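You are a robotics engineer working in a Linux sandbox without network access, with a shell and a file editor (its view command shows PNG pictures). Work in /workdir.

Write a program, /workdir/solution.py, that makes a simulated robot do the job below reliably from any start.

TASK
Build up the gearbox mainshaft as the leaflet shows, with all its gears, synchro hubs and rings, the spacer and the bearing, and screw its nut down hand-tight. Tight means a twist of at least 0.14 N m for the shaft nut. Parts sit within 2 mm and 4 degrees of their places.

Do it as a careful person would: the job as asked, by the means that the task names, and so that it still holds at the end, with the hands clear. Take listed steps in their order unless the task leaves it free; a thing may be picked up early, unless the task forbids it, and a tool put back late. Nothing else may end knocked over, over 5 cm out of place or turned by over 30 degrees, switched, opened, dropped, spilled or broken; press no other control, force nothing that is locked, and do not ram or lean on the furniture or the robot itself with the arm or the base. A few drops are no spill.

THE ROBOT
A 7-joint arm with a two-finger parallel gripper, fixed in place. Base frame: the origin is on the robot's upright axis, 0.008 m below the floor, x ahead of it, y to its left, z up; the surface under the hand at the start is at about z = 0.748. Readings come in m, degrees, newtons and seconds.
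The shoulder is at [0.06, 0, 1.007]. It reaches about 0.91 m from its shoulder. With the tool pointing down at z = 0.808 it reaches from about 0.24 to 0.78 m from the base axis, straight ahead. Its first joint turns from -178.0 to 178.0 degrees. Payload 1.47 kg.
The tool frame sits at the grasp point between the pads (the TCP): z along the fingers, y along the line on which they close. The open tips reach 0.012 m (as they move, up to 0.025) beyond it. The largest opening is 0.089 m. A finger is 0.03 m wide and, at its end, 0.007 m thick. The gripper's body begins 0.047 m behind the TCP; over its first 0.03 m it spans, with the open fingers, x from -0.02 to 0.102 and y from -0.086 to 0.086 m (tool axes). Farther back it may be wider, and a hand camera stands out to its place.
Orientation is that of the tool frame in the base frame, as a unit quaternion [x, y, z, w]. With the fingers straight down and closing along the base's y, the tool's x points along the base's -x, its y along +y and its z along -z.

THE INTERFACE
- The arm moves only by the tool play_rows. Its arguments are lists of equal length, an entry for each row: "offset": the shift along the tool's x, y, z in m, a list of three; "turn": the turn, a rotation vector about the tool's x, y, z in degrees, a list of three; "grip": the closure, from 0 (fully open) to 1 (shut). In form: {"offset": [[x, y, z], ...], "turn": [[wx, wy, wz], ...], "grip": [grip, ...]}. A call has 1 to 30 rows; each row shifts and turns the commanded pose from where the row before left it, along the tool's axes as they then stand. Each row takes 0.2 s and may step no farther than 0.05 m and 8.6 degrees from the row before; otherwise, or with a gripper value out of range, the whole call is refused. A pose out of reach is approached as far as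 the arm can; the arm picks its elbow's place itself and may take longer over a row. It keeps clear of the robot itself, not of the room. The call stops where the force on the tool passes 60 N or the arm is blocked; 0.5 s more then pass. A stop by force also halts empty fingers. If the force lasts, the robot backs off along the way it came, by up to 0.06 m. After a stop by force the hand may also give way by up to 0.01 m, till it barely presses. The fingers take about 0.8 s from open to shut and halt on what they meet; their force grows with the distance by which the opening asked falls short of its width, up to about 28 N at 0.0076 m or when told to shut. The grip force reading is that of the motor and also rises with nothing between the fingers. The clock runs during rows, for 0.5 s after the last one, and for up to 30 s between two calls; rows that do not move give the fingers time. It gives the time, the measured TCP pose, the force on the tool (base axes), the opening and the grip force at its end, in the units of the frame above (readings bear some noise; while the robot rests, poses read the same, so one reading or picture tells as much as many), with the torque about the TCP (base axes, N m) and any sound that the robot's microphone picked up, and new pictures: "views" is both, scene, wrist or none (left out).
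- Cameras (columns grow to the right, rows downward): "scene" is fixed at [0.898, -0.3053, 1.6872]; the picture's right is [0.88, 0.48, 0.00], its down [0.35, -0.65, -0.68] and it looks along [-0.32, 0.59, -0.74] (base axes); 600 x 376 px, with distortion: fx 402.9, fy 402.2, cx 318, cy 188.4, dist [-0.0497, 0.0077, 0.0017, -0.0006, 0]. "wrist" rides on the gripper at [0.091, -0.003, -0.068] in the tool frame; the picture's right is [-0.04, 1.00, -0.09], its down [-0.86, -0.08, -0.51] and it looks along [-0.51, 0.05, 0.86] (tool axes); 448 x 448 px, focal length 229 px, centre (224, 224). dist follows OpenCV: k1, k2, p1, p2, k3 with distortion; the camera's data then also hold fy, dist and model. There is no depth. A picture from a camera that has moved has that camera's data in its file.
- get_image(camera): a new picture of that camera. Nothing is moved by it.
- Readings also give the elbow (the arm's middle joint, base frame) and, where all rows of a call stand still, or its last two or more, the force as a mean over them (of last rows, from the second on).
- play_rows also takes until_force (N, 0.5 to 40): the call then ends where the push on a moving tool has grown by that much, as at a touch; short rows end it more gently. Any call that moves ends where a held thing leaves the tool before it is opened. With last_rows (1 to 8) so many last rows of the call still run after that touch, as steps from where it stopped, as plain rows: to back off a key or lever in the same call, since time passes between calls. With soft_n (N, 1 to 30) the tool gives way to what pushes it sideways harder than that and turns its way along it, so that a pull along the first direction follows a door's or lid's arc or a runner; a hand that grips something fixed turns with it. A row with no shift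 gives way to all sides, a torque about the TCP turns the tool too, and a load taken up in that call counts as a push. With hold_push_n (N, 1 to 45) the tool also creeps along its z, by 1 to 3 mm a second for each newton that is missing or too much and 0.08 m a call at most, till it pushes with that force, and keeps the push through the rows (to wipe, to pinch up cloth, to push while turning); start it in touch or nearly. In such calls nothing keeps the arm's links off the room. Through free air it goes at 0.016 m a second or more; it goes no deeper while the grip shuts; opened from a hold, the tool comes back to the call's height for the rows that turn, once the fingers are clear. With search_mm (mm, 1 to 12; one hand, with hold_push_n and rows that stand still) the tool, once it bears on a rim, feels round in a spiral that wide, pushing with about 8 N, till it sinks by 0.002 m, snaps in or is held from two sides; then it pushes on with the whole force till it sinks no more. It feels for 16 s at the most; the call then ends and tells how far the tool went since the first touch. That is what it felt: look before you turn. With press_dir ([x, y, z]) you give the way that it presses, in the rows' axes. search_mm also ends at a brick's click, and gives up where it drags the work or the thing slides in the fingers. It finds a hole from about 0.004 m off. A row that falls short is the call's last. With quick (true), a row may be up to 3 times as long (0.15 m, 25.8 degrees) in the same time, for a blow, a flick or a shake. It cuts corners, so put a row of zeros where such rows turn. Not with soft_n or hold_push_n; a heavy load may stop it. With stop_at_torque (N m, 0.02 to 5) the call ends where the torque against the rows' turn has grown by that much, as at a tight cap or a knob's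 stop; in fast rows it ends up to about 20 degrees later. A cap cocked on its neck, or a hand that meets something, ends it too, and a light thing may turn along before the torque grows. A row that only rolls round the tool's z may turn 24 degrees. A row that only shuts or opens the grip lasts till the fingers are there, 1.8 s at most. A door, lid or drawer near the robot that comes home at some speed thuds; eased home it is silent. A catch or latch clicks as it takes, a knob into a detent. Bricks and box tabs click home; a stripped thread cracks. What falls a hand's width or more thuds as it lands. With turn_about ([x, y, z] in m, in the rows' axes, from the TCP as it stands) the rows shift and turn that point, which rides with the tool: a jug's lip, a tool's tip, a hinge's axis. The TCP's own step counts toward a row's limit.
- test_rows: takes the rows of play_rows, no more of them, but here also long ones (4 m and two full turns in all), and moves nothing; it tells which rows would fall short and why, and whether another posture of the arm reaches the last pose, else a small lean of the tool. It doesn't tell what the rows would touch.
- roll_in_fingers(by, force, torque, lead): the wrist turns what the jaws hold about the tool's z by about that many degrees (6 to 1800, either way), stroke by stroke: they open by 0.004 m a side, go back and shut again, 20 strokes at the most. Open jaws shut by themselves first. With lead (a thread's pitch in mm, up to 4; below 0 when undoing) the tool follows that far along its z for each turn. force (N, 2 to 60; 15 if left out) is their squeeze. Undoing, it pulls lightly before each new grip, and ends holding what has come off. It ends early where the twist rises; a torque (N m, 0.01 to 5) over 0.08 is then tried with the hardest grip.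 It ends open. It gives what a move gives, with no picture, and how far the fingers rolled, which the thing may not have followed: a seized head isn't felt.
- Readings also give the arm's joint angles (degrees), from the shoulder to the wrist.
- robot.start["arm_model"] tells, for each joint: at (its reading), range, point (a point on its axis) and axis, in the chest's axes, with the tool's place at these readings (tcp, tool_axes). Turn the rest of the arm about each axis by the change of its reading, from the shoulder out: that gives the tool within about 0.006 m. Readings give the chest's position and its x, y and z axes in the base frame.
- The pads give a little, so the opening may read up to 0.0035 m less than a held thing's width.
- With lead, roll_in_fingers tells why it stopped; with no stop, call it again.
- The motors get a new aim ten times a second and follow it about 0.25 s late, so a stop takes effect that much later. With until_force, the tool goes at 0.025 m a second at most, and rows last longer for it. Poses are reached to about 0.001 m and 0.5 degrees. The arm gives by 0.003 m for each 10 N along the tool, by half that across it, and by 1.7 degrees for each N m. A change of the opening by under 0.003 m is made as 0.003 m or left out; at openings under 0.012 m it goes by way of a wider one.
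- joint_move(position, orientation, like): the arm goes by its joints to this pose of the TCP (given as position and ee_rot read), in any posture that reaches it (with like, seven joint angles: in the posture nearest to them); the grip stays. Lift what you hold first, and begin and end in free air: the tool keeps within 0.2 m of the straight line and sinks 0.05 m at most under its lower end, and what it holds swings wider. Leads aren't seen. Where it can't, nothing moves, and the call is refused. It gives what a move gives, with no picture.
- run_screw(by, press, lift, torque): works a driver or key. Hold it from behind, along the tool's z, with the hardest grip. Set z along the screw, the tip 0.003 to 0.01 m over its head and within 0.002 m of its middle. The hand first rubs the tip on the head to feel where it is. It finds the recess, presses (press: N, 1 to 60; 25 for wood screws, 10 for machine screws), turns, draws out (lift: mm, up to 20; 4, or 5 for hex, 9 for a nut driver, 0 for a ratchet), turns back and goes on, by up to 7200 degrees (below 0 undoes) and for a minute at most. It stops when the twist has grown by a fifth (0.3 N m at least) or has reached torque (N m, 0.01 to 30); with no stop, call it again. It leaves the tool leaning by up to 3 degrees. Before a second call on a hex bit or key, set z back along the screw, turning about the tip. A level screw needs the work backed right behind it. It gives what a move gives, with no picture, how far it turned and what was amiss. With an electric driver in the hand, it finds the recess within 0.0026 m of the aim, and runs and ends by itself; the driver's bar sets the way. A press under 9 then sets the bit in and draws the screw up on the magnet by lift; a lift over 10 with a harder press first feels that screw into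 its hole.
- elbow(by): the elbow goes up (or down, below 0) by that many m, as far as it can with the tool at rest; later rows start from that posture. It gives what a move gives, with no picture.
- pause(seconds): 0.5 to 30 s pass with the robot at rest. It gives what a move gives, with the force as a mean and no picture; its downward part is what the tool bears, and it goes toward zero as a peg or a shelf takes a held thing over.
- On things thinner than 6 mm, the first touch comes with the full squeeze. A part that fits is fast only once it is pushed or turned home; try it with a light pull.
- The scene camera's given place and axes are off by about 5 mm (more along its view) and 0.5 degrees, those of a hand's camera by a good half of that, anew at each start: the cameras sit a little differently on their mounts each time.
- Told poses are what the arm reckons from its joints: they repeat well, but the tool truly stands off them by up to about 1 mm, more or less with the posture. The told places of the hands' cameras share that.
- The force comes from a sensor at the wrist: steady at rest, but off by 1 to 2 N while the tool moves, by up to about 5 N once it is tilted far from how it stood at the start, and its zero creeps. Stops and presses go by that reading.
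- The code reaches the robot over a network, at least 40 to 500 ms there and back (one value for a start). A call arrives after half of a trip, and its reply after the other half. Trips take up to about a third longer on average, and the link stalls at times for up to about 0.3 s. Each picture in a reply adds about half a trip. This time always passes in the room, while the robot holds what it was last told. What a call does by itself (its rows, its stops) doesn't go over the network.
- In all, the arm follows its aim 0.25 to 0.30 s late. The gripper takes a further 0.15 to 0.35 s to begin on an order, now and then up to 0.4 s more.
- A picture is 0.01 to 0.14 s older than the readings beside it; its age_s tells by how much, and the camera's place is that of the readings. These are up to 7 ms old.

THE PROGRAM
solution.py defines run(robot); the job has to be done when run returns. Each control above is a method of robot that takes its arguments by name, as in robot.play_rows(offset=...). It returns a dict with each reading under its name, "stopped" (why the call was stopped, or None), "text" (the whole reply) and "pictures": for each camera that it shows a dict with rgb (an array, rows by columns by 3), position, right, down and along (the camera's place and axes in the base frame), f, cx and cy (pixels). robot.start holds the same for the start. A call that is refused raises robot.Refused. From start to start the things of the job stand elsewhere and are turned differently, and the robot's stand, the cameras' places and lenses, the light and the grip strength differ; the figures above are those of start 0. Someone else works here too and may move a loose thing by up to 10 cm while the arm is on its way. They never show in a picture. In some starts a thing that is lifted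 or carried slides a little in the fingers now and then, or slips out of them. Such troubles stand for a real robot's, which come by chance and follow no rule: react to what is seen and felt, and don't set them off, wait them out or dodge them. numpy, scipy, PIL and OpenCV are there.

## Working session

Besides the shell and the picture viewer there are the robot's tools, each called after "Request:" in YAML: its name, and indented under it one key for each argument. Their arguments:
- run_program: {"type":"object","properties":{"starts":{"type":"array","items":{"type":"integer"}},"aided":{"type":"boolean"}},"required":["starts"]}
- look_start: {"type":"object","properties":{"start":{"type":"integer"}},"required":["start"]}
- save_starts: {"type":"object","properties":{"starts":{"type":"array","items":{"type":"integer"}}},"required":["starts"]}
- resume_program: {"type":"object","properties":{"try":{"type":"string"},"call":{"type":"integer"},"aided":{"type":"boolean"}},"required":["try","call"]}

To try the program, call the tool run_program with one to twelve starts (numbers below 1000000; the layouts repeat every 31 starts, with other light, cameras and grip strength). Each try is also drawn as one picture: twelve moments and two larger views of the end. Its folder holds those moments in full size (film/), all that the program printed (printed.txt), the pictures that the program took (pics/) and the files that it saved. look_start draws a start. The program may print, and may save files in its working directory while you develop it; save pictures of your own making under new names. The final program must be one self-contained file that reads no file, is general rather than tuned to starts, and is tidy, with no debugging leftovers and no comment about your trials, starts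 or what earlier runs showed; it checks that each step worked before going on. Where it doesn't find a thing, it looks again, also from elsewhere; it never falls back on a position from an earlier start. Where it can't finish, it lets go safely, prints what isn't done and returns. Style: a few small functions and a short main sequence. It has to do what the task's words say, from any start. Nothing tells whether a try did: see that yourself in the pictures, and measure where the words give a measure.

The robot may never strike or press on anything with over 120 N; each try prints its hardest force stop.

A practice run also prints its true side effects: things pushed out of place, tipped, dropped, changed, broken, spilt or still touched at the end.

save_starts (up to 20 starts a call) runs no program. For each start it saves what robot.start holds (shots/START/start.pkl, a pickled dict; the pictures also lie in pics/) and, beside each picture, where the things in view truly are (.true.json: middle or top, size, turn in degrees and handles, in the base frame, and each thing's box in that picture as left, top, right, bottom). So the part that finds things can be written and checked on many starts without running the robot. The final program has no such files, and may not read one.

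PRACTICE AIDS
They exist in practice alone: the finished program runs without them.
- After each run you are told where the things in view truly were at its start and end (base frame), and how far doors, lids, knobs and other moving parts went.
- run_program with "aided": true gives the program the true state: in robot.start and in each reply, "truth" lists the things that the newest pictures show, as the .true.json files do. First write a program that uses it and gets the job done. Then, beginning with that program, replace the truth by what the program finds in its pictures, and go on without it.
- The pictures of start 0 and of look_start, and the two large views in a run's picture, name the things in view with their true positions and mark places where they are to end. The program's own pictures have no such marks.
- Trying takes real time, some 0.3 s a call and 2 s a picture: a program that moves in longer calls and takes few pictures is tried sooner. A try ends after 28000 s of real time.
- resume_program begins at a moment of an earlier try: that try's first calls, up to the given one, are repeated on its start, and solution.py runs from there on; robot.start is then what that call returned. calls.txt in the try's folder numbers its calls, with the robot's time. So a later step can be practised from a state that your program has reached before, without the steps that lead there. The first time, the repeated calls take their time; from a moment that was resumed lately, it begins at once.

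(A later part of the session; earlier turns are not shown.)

View /workdir/dev/s1.png

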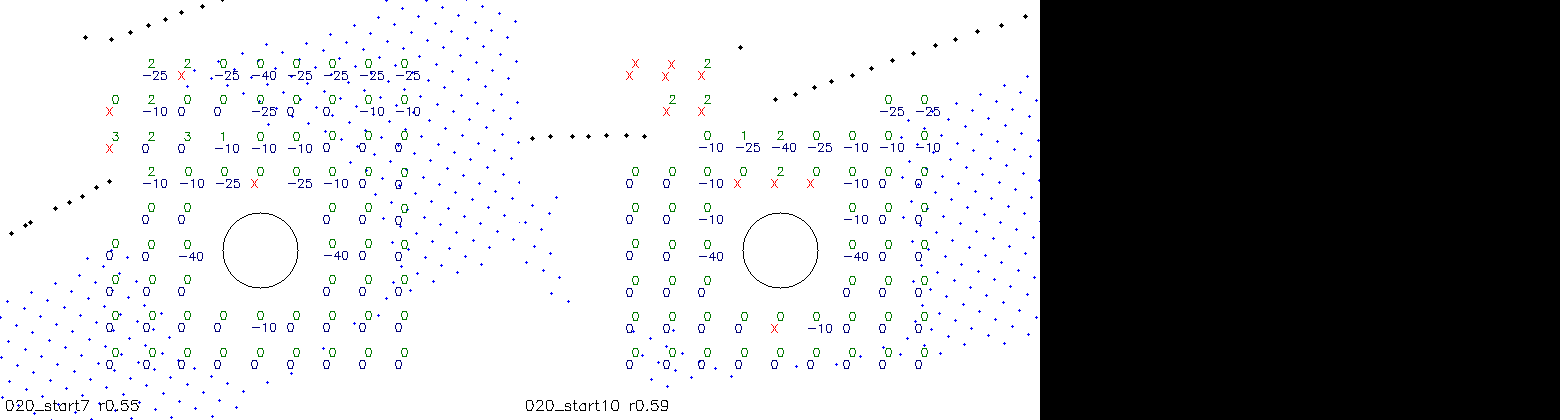

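View /workdir/dev/s2.png

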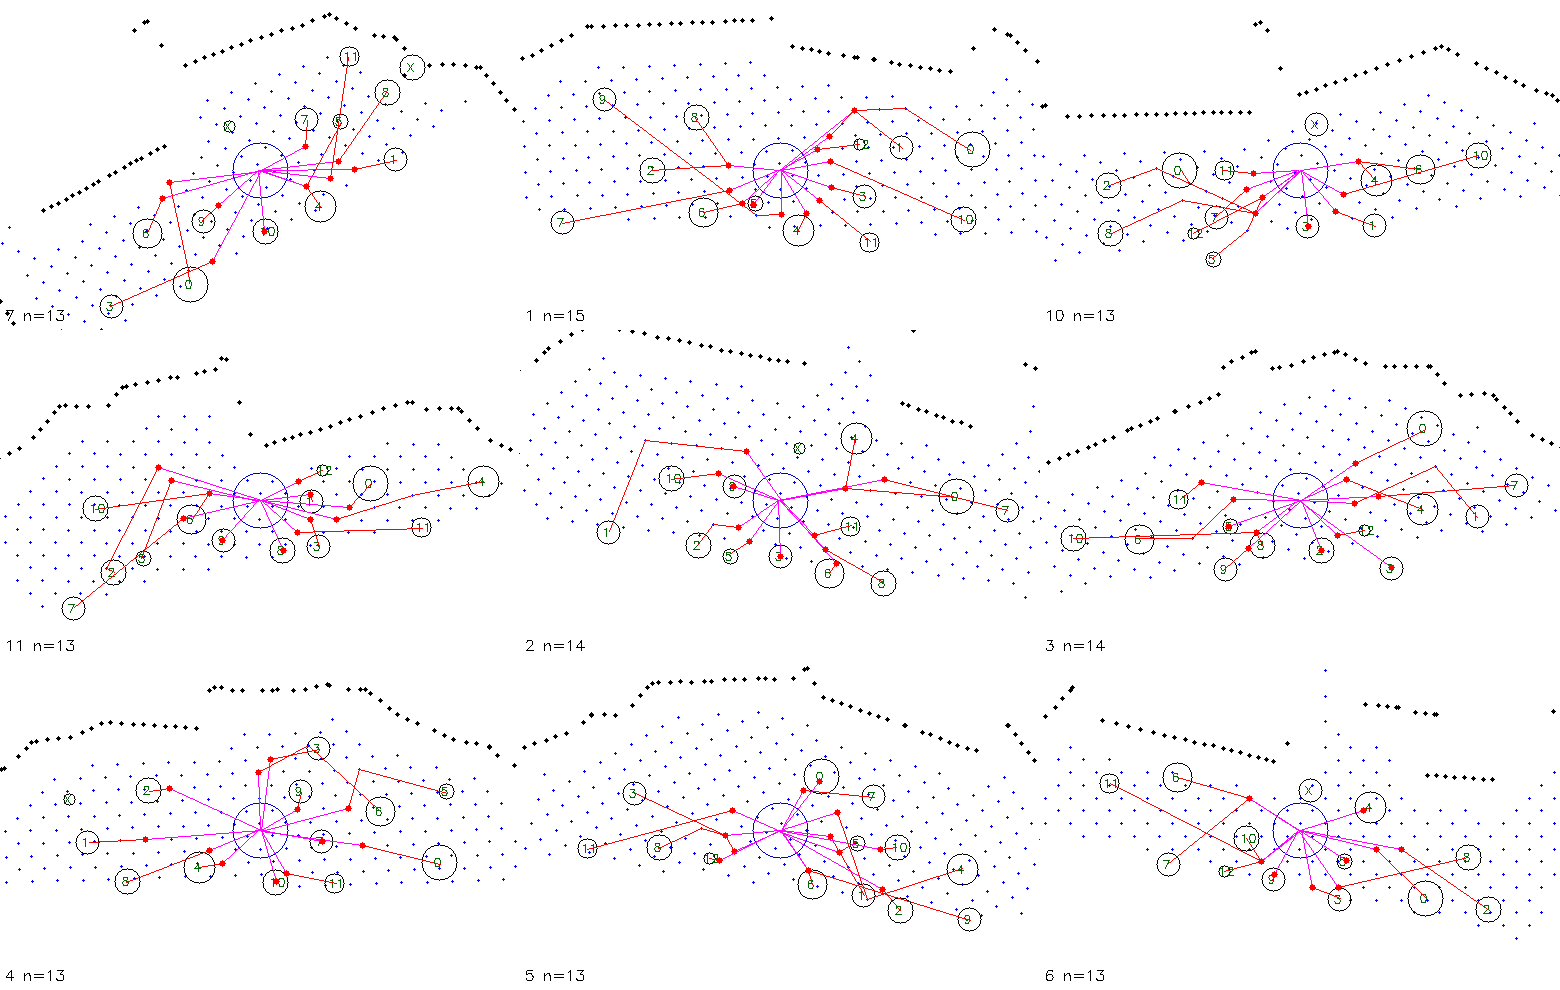

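```bash
cd /workdir && wc -l src/*.py dev/*.py && cat src/a_head.py src/b_arm.py
```

```text
   65 src/a_head.py
  162 src/b_arm.py
  156 src/c_plan.py
  116 src/d_see.py
  216 src/e_find.py
  257 src/f_fit.py
   24 dev/d0.py
   15 dev/d1.py
   20 dev/d2.py
    7 dev/d3.py
   11 dev/d4.py
   26 dev/d5.py
   26 dev/d6.py
   24 dev/geo.py
   34 dev/k1.py
   33 dev/lib0.py
   45 dev/lib1.py
   10 dev/lint.py
   22 dev/m1.py
   23 dev/mkresume.py
   14 dev/p1.py
   15 dev/p2.py
   19 dev/p3.py
   27 dev/p4.py
   12 dev/sheet.py
   17 dev/stats.py
    7 dev/stats2.py
    8 dev/sub.py
   27 dev/t_collect.py
   26 dev/t_log.py
   22 dev/t_nut.py
   13 dev/t_nut2.py
    9 dev/t_one.py
   14 dev/t_ref.py
   26 dev/v1.py
   51 dev/v2.py
 1599 total
"""Build up the gearbox mainshaft as its leaflet shows, and tighten the nut.

The hand's camera finds the stand and the parts; the heights and the shaft's axis are felt.
The shaft is longer than the fingers, so a part is held by the fingers' corners with the hand
leaning, and is led down to its seat that way.

A pose is [x, y, z, heading, lean]: the TCP, the direction in which the camera stands out, and
how far the wrist leans to that side (degrees). The jaws always close along a level line.
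"""
from collections import Counter, namedtuple
from copy import copy
from itertools import product

import cv2
import numpy as np
from scipy import ndimage, optimize
from scipy.spatial.transform import Rotation

MM = 0.001
UP = np.array([0.0, 0.0, 1.0])
SHOULDER = np.array([0.06, 0.0, 0.0])
OPEN = 0.089            # the jaws' largest opening
SPARE = 0.009           # how much wider than a part they open
BENCH_GUESS = 0.748     # the bench's height until it has been felt
TRAVEL = 0.36           # height over the bench at which the hand clears the shaft and the boards
LIFT = 0.055            # how far a part is lifted to pass over the others
CARRY_LEAN = 42.0       # the hand's body passes the shaft, and the camera stays off the bench
LOOKS = [(0.175, -30), (0.175, -45), (0.175, -10), (0.26, -30), (0.26, -45), (0.36, -30)]   # height and lean
TOUCH = 4.0             # N
TIGHT = 0.3             # N m

# Greenness, blueness and lightness against the mat.
TONES = {"hole": (-0.1, 0, -2.2), "black": (-0.15, 0, -1.6), "dark": (-0.1, 0, -0.8), "steel": (-0.15, 0, -0.4),
         "shade": (0, 0, -0.5), "red": (-0.6, -1.1, -0.4), "yellow": (0.25, -1.5, 0.1), "green": (0.35, 0.2, -0.5),
         "blue": (-0.25, 1, -0.4), "brass": (0.1, -1, -0.6), "orange": (-0.3, -1.3, -0.4)}

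# The drawing, in mm at nominal size; the shaft's felt height gives the true scale. The jaws take a
# part by the diameter "hold", with their corners "hold_at" over its underside. "bands" is how it
# looks from above, from the middle out to each radius.
SHAFT_HEIGHT = 231.5
Part = namedtuple("Part", "name radius height hold hold_at lean bands")
RED = Part("red gear", 42, 26, 44, 19, 42, {15.5: "hole", 18.5: "steel", 21: "red", 23.5: "steel", 30: "dark",
                                            37: "red", 41: "steel"})
YELLOW = Part("yellow gear", 37, 34, 74, 9, 45, {13.5: "hole", 16: "steel", 22.5: "yellow", 27.5: "dark",
                                                 34: "yellow", 38: "dark"})
GREEN = Part("green gear", 33.5, 25, 67, 0, 41, {12.5: "hole", 15.5: "steel", 21: "green", 23.5: "steel", 32: "dark"})
BLUE = Part("blue gear", 29.5, 25, 59, 9, 42, {9.5: "hole", 19.5: "steel", 26: "blue", 30: "dark"})
BLACK = Part("black hub", 30, 22, 60, 3, 43, {14.5: "hole", 23: "steel", 28.5: "black"})
SILVER = Part("silver hub", 30, 22, 60, 3, 42, {12: "hole", 30: "steel"})
RING = Part("synchro ring", 27.5, 10, 54, 0, 42, {19: "shade", 25.5: "brass"})
SPACER = Part("spacer collar", 19, 10, 38, 0, 42, {6: "dark", 17.5: "black"})
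BEARING = Part("ball bearing", 23.5, 14, 47, 0, 42, {9.5: "hole", 13: "steel", 19: "orange", 24: "steel"})
NUT = Part("shaft nut", 15.5, 14, 27, 2, 0, {7: "hole", 14: "brass"})
PARTS = [RED, YELLOW, GREEN, BLUE, BLACK, SILVER, RING, SPACER, BEARING, NUT]
# The leaflet's order, with the height of each part's underside over the bench.
STACK = [(RED, 36), (RING, 55), (BLACK, 62), (RING, 80), (YELLOW, 84), (SPACER, 118), (GREEN, 128),
         (RING, 146), (SILVER, 153), (RING, 171), (BLUE, 175), (BEARING, 200), (NUT, 215)]
PRESS_FIT = 9.5         # the bearing has to be pressed for so much of its way
PITCH = 2.0


class Trouble(Exception):
    """A step did not work."""


# ---------------------------------------------------------------- poses and the arm

def level(heading):
    return np.array([np.cos(np.radians(heading)), np.sin(np.radians(heading)), 0.0])


def bearing(point):
    """The direction from the shoulder to a point."""
    return np.degrees(np.arctan2(point[1] - SHOULDER[1], point[0] - SHOULDER[0]))


def apart(a, b):
    """Distance as seen from above."""
    return np.linalg.norm(np.asarray(a)[..., :2] - np.asarray(b)[..., :2], axis=-1)


def axes(pose):
    """The tool's axes, as columns."""
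    out, lean = level(pose[3]), np.radians(pose[4])
    return np.column_stack([np.cos(lean) * out - np.sin(lean) * UP, level(pose[3] - 90),
                            -np.sin(lean) * out - np.cos(lean) * UP])


def shifted(pose, by):
    return pose + np.r_[by, 0, 0]


def tip_length(width):
    """How far the fingers reach beyond the TCP at an opening."""
    return np.interp(width, [0, 0.027, 0.049, 0.067, 0.08, OPEN], [24.4, 25.1, 22.7, 19.6, 15.7, 12.4]) * MM


def corners_at(point, heading, lean, width):
    """The pose that has the fingers' lowest corners on either side of a point."""
    pose = np.r_[point, heading, lean]
    return shifted(pose, -axes(pose) @ [0.015 * np.sign(lean), 0, tip_length(width)])


def between(poses, step, turn):
    """Evenly spaced poses along a route, without its first."""
    out = []
    for a, b in zip(poses, poses[1:]):
        count = max(np.linalg.norm((b - a)[:3]) / step, np.linalg.norm((b - a)[3:]) / turn)
        out += list(np.linspace(a, b, int(np.ceil(count)) + 1)[1:])
    return out or poses[-1:]


class Arm:
    """The robot, with the pose and the opening that it was last told."""

    def __init__(self, robot):
        self.robot, self.width = robot, OPEN
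        self.model = {key: np.array(value, float) for key, value in robot.start["arm_model"].items()}
        self.chest = np.array(robot.start["chest position"])
        self.pose = np.zeros(5)
        self.adopt(robot.start)
        self.camera = self.rot.T @ (robot.start["pictures"]["wrist"]["position"] - self.position)

    def read(self, reply):
        self.reply, self.position = reply, np.array(reply["position"])
        self.joints, self.opening = np.array(reply["joint angles"], float), reply["gripper_width"]

    def adopt(self, reply):
        """Go on from the measured pose, after a move that ended somewhere of its own."""
        self.read(reply)
        self.rot = Rotation.from_quat(reply["ee_rot"]).as_matrix()
        heading = np.degrees(np.arctan2(self.rot[0, 1], -self.rot[1, 1]))
        heading = self.pose[3] + (heading - self.pose[3] + 180) % 360 - 180
        self.pose = np.r_[self.position, heading, np.degrees(np.arctan2(-self.rot[2, 0], -self.rot[2, 2]))]

    def swing(self, pose, joints):
        """Go to a pose by the joints, high over the bench."""
        reply = self.robot.joint_move(position=pose[:3].tolist(), like=list(map(float, joints)),
                                      orientation=Rotation.from_matrix(axes(pose)).as_quat().tolist())
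        self.pose, self.rot = pose, axes(pose)
        self.read(reply)
        if reply["stopped"]:
            self.adopt(reply)
            raise Trouble(reply["stopped"])

    def play(self, poses, **options):
        """Pass through poses, a row for each. Gives why it stopped, or None."""
        for first in range(0, len(poses), 30):
            rows = [self.pose] + poses[first:first + 30]
            rots = [self.rot] + [axes(pose) for pose in rows[1:]]
            self.read(self.robot.play_rows(
                offset=[(rot.T @ (b - a)[:3]).tolist() for rot, a, b in zip(rots, rows, rows[1:])],
                turn=[Rotation.from_matrix(a.T @ b).as_rotvec(degrees=True).tolist() for a, b in zip(rots, rots[1:])],
                grip=[float(1 - self.width / OPEN)] * (len(rows) - 1), **options))
            self.pose, self.rot = rows[-1], rots[-1]
            if self.reply["stopped"]:
                return self.reply["stopped"]
        return None

    def move(self, *route, step=0.04, turn=7.5):
        why = self.play(between([self.pose, *route], step, turn))
        if why:
            self.adopt(self.reply)
            raise Trouble(why)
        if self.relieve():
            raise Trouble("something holds the hand back")

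    def relieve(self):
        """Stop pushing if the hand is held back from its aim. Gives whether it was."""
        held_back = np.linalg.norm(self.position - self.pose[:3]) > 0.008
        if held_back:
            self.play(between([self.pose, np.r_[self.position, self.pose[3:]]], 0.01, 1))
        return held_back

    def settle(self, pose):
        """Go to a pose in free air, and correct what the arm misses it by."""
        self.move(pose, step=0.02)
        for _ in range(2):
            if np.linalg.norm(self.position - pose[:3]) > 0.5 * MM:
                self.pose = np.r_[self.position, pose[3:]]
                self.move(pose)

    def feel(self, by, force=TOUCH, step=0.003):
        """Shift in a straight line until something is touched. Gives whether something was."""
        start, way = self.pose, by / np.linalg.norm(by)
        why = self.play(between([start, shifted(start, by)], step, 1), until_force=force)
        if why:
            self.pose = shifted(start, way * (way @ (self.position - start[:3])))
        return why is not None or self.relieve()

    def jaws(self, width):
        self.width = min(width, OPEN)
        self.play([self.pose] * 2)

    def corner_height(self):
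        return self.position[2] - corners_at(np.zeros(3), *self.pose[3:], self.opening)[2]

    def picture(self):
        self.play([self.pose] * 2, views="wrist")
        return self.reply["pictures"]["wrist"]

    def links(self, joints):
        """The TCP, the tool's axes, and a point on each joint's axis with its direction."""
        model = self.model
        turns = Rotation.from_rotvec(model["axis"] * (joints - model["at"])[:, None], degrees=True).as_matrix()
        rot, origin, points, directions = np.eye(3), self.chest, [], []
        for turn, point, axis in zip(turns, model["point"], model["axis"]):
            points.append(origin + rot @ point)
            directions.append(rot @ axis)
            origin, rot = origin + rot @ (point - turn @ point), rot @ turn
        return origin + rot @ model["tcp"], rot @ model["tool_axes"].T, np.array(points), np.array(directions)

    def solve(self, joints, pose, ease=np.ones(7)):
        """The joint angles near these that give a pose, or None. ease weights each joint's share."""
        goal = axes(pose)
        for _ in range(25):
            tcp, rot, points, directions = self.links(joints)
            miss = np.r_[pose[:3] - tcp, Rotation.from_matrix(goal @ rot.T).as_rotvec()]
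            if np.abs(miss).max() < 1e-3:
                low, high = self.model["range"].T
                return joints if np.all((low + 4 < joints) & (joints < high - 4)) and 29 < joints[3] < 155 else None
            jacobian = np.vstack([np.cross(directions, tcp - points).T, directions.T]) * ease
            change = ease * np.degrees(jacobian.T @ np.linalg.solve(jacobian @ jacobian.T + 1e-4 * np.eye(6), miss))
            joints = joints + change * min(1, 20 / np.abs(change).max())
        return None
```

```bash
cd /workdir && cat src/c_plan.py src/d_see.py
```

```text
# ---------------------------------------------------------------- keeping clear of things

Thing = namedtuple("Thing", "place part turn")
Approach = namedtuple("Approach", "route first_joints last_joints room")


class Bench:
    """What is known of the bench."""

    def __init__(self):
        self.z = BENCH_GUESS
        self.unit = 1.1 * MM              # true length of a mm of the drawing; generous until felt
        self.shaft = None                 # the foot of the shaft's axis
        self.to_do = list(STACK)          # the parts that are not on the shaft yet
        self.things = []                  # loose things; part is None where it isn't known
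        self.fence = np.empty((0, 3))     # the mat's far border, from which the boards slope back
        self.free = np.empty((0, 3))      # places well inside the mat
        self.squint = 0j                  # the camera's error in a close look, at heading 0

    def on_shaft(self, height):
        return np.r_[self.shaft[:2], self.z + height * self.unit]

    def forget(self, place):
        self.things = [thing for thing in self.things if apart(thing.place, place) > 0.025]

    def free_places(self, near):
        """Places with nothing round them, the nearest and easiest to reach first."""
        places = [place for place in self.free if apart(place, self.shaft) > 0.15
                  and all(apart(place, thing.place) > 0.1 for thing in self.things)]
        places.sort(key=lambda place: apart(place, near) + 2 * abs(apart(place, SHOULDER) - 0.5))
        return [np.r_[place[:2], self.z] for place in places]

    def missing(self):
        """The names of the parts that are still needed and have no known place."""
        known = Counter(thing.part.name for thing in self.things if thing.part)
        return list(Counter(part.name for part, _ in self.to_do) - known)

    def obstacles(self, but=None, boards=True):
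        """Upright cylinders (x, y, radius, top), without the thing at a place."""
        sized = [(self.shaft, 14, SHAFT_HEIGHT), (self.shaft, 34, 36), (self.shaft, 62, 12)]
        sized += [(self.shaft, part.radius, seat + part.height) for part, seat in STACK[:-len(self.to_do)]]
        sized += [(thing.place, *((thing.part.radius, thing.part.height) if thing.part else (40, 34)))
                  for thing in self.things if but is None or apart(thing.place, but) > 0.025]
        sized += [(place + back * level(bearing(place)), 0, top) for place in self.fence if boards
                  for back, top in ((0, 90), (0.018, 180), (0.036, 300))]
        return np.array([[*place[:2], radius * self.unit, self.z + top * self.unit] for place, radius, top in sized])


def spheres(arm, joints, pose, width):
    """Middles and radii of balls that cover the hand, its camera and the forearm."""
    tip, half = tip_length(width), width / 2
    side = [(x, half + 0.004, tip - back, 0.005) for x in (-0.011, 0, 0.011) for back in (0.004, 0.014, 0.026)]
    side += [(0, half + 0.012, tip - 0.05, 0.02), (0, 0.6 * half + 0.034, -0.065, 0.026), (0, 0.022, -0.068, 0.024)]
    hand = np.array(side + [(x, -y, z, r) for x, y, z, r in side]
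                    + [(0, 0, -back, 0.055) for back in (0.11, 0.16, 0.21, 0.25)]
                    + [(*(arm.camera + share * np.array([-0.05, 0, -0.07])), 0.018) for share in (0.1, 0.4, 0.7)])
    points, directions = arm.links(joints)[2:]
    forearm = points[5] - np.outer([0, 0.06, 0.12, 0.18, 0.24, 0.3], directions[4])
    return np.vstack([pose[:3] + hand[:, :3] @ axes(pose).T, forearm]), np.r_[hand[:, 3], [0.075] * len(forearm)]


def rehearse(arm, joints, route, width, obstacles, load=0.0):
    """The joint angles at a route's end and the least room on the way, or (None, -1). load: a held part's radius."""
    room = 1.0
    for pose in [route[0]] + between(route, 0.025, 8):
        before, joints = joints, arm.solve(joints, pose)
        if joints is None or np.abs(joints - before).max() > 25:
            return None, -1
        middles, radii = spheres(arm, joints, pose, width)
        middles, radii = np.vstack([middles, pose[:3] + (load - 0.025) * UP]), np.r_[radii, load]
        beside = np.maximum(apart(middles[:, None], obstacles) - obstacles[:, 2], 0)
        over = np.maximum(middles[:, 2:] - obstacles[:, 3], 0)
        room = min(room, (np.hypot(beside, over) - radii[:, None]).min())
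        if room < 0:
            return None, -1
    return joints, room


def plan_approach(arm, bench, pose, width, but=None):
    """A clear way down to a pose from travelling height, or None."""
    outward = bearing(pose)
    aside = pose[3] - outward
    joints = np.array([outward, 30, 0, 100, -pose[4] * np.sin(np.radians(aside)), 55, -aside])
    joints = arm.solve(joints, pose, ease=np.array([1, 1, 0.2, 1, 1, 1, 1]))
    if joints is None:
        return None
    for inward in (0, 0.08, 0.18):
        high = shifted(pose, (bench.z + TRAVEL - pose[2]) * UP - inward * level(outward))
        route = [high, shifted(pose, LIFT * UP), pose]
        first_joints, room = rehearse(arm, joints, route[::-1], width, bench.obstacles(but))
        if room > 0:
            return Approach(route, first_joints, joints, room)
    return None


def plan_carry(arm, bench, goal, load):
    """A clear route for a held part, or None. It keeps low, and passes over as few things as it can."""
    start, things, obstacles = arm.pose, bench.obstacles(boards=False), bench.obstacles()

    def risk(a, b, least=0.0):
        points = np.linspace(*np.broadcast_arrays(a[..., :2], b[..., :2]), 16)
        over = (apart(points[..., None, :], things) < things[:, 2] + load + 0.01).any(-1)
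        return (0.1 + over.mean(0)) * (least + apart(a, b))

    def pose_at(place, height, like):
        return np.r_[place[:2], height, like[3] + bearing(place) - bearing(like), like[4]]

    spots = np.vstack([start[:3], bench.free[apart(bench.free, start) + apart(bench.free, goal) < apart(start, goal) + 0.3]])
    low = risk(start, spots)[:, None] + risk(spots[:, None], spots)
    for foot in [*np.argsort(low.min(0) + risk(spots, spots, 0.3) + 2 * risk(spots, goal))[:30], 0]:
        for like, height in product((goal, start), (goal[2], goal[2] + 0.07)):
            route = [pose_at(spots[low[:, foot].argmin()], start[2], start), pose_at(spots[foot], start[2], like),
                     pose_at(spots[foot], height, like), pose_at(goal, height, goal), goal]
            if rehearse(arm, arm.joints, [start] + route, arm.opening, obstacles, load)[1] > 0.003:
                return route
    return None


def comfort(approach):
    """How good an approach is: roomy, with the elbow half bent and the wrist not straight."""
    joints = approach.last_joints
    return (min(approach.room, 0.012) / 0.004 - ((joints[3] - 95) / 60) ** 2 - (joints[6] / 175) ** 2
            - max(0, 1 - abs(joints[5]) / 30))


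def rise(arm, bench):
    """Take the hand straight up, and to travelling height as far out as the arm reaches."""
    start = arm.pose
    if start[2] > bench.z + TRAVEL - 0.02:
        return
    for inward in (0, 0.08, 0.18):
        high = shifted(start, (bench.z + TRAVEL - start[2]) * UP - inward * level(bearing(start)))
        if arm.solve(arm.joints, high) is not None:
            break
    arm.move(shifted(start, min(LIFT, high[2] - start[2]) * UP), high)


def travel(arm, bench, pose, joints):
    """Go to a pose high over the bench; by way of a plain posture if the arm won't go there at once."""
    rise(arm, bench)
    try:
        arm.swing(pose, joints)
    except arm.robot.Refused:
        outward = bearing(pose)
        place = SHOULDER + 0.5 * level(outward) + (bench.z + TRAVEL) * UP
        arm.swing(np.r_[place, outward, 0], [outward, 0, 0, 80, 0, 90, 0])
        arm.move(pose)


def come_down(arm, bench, approach, width):
    """Bring the hand to just over an approach's end."""
    travel(arm, bench, approach.route[0], approach.first_joints)
    arm.width = min(width, OPEN)
    arm.move(approach.route[1])


# ---------------------------------------------------------------- pictures

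def tones(picture):
    """Greenness, blueness and lightness of each pixel, as logarithms, so that light cancels out."""
    r, g, b = np.log(cv2.GaussianBlur(picture["rgb"].astype(np.float32), (0, 0), 0.7) + 5).transpose(2, 0, 1)
    return np.dstack([g - (r + b) / 2, b - r, (r + g + b) / 3])


def sample(picture, image, points):
    """What an image of a picture's size holds at an array of points in the room."""
    local = (points - picture["position"]) @ np.array([picture["right"], picture["down"], picture["along"]]).T
    pixels = picture["f"] * local[..., :2] / np.maximum(local[..., 2:], 1e-3) + [picture["cx"], picture["cy"]]
    return cv2.remap(image, (pixels - 0.5).astype(np.float32), None, cv2.INTER_LINEAR)


def grid(middle, half, cell):
    """A level square of points."""
    steps = np.arange(-round(half / cell), round(half / cell) + 1) * cell
    x, y = np.meshgrid(steps, steps)
    return middle + np.dstack([x, y, 0 * x])


CELL = 2 * MM
TopView = namedtuple("TopView", "points tones seen mat")


def top_view(picture, middle, half):
    """A picture as a map of the bench, its colours taken against those of the green mat."""
    points = grid(middle, half, CELL)
    view = sample(picture, tones(picture), points)
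    seen = sample(picture, np.ones(picture["rgb"].shape[:2], np.float32), points) > 0.99
    seen = ndimage.binary_erosion(seen & (apart(points, picture["position"]) < 0.42), iterations=4)
    smooth = cv2.GaussianBlur(view, (0, 0), 1.5)
    colours = smooth[seen]
    green = np.median(colours[colours[:, 0] >= np.percentile(colours[:, 0], 80)], axis=0)
    mat = seen & (smooth[..., 0] > 0.8 * green[0] - 0.04) & (np.abs(smooth[..., 1] - green[1]) < 0.25)
    return TopView(points, view - green, seen, mat)


def ring_mean(mask, inner, outer):
    radius = apart(grid(0, outer, CELL), [0, 0])
    ring = (inner <= radius) & (radius <= outer)
    return cv2.filter2D(mask.astype(np.float32), -1, ring / ring.sum(), borderType=cv2.BORDER_CONSTANT)


def find_plate(view):
    """The likeliest middle of the stand's blue plate: how sure it is (0 to 1), and where."""
    blue = view.seen & (cv2.GaussianBlur(view.tones[..., 1], (0, 0), 1.5) > 0.2)
    score = ring_mean(blue, 0.03, 0.06) * ring_mean(view.mat, 0.09, 0.12)
    middle = view.points.reshape(-1, 3)[score.argmax()]
    pieces, _ = ndimage.label(ndimage.binary_opening(blue, iterations=3))
    plate = np.isin(pieces, pieces[(apart(view.points, middle) < 0.05) & (pieces > 0)])
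    if not plate.any():
        return 0.0, middle
    return score.max(), np.r_[cv2.minAreaRect(view.points[plate][:, :2].astype(np.float32))[0], middle[2]]


def find_round_things(view):
    """Middles of the things on the mat whose edges run in circles."""
    slope = (cv2.Sobel(view.tones, -1, 1, 0) + 1j * cv2.Sobel(view.tones, -1, 0, 1)) / 8
    edges = view.seen * (slope ** 2).sum(2) / ((np.abs(slope) ** 2).sum(2) + 0.05 ** 2)
    spoke = grid(0, 0.045, CELL) @ [1, 1j, 0] + 1e-9
    score = 0
    for inner, outer in ((7, 19), (12, 24), (18, 32), (26, 44)):
        weight = ((inner * MM < np.abs(spoke)) & (np.abs(spoke) < outer * MM)) / np.abs(spoke)
        kernel = weight / weight.sum() * (spoke / np.abs(spoke)) ** 2
        score = np.maximum(score, cv2.filter2D(edges.real, -1, kernel.real) + cv2.filter2D(edges.imag, -1, kernel.imag))
    peaks = (score == ndimage.maximum_filter(score, 21)) & (score > 0.42) & (ring_mean(view.mat, 0.045, 0.06) > 0.3)
    return list(view.points[peaks])


def unroll(picture, image, middle, radii):
    """An image along circles round a point: radii by angles by channels."""
    angles = np.linspace(0, 2 * np.pi, 180, endpoint=False)
    spokes = np.column_stack([np.cos(angles), np.sin(angles), 0 * angles])
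    return sample(picture, image, middle + radii[:, None, None] * spokes)


def centre(picture, guess):
    """The point near a guess round which the circles in a picture are sharpest."""
    image, radii = tones(picture), np.arange(6, 34, 0.5) * MM

    def blur(shift):
        slope = np.diff(unroll(picture, image, guess + np.r_[shift, 0] * MM, radii), axis=0)
        return -(slope.mean(1) ** 2).sum()

    start = min(grid(0, 6, 1)[..., :2].reshape(-1, 2), key=blur)
    corners = start + np.array([[0, 0], [0.5, 0], [0, 0.5]])
    best = optimize.minimize(blur, start, method="Nelder-Mead", options={"initial_simplex": corners, "xatol": 0.02})
    return guess + np.r_[best.x, 0] * MM


def likeness(part, radii):
    """The tones that a part shows at some radii, with its shadow on the mat."""
    edges = list(part.bands)
    bands = np.array([TONES[name] for name in part.bands.values()] + [(0, 0, -0.4)])
    fading = np.exp(-np.maximum(radii - edges[-1], 0) / 10)
    return ndimage.gaussian_filter1d(bands[np.searchsorted(edges, radii)] * fading[:, None], 2, axis=0)


def recognise(picture, place, unit):
    """The thing at a place, told by its bands. Its turn is the direction of a nut's corners."""
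    radii = np.arange(2, 50, 0.5)
    circles = unroll(picture, tones(picture), place, radii * unit)

    def pattern(profile):
        weighted = (profile - profile.mean(0)) * [3, 1.7, 1]
        return weighted.ravel() / np.linalg.norm(weighted)

    seen = pattern(np.median(circles, axis=1))
    match = [max(seen @ pattern(likeness(part, radii * zoom)) for zoom in (0.96, 1, 1.04)) for part in PARTS]
    brass = -circles[np.abs(radii - 14) <= 1.5, :, 1].mean(0)
    turn = -np.angle(np.fft.fft(brass)[6], deg=True) / 6
    return Thing(place, PARTS[np.argmax(match)] if max(match) > 0.7 else None, turn)
```

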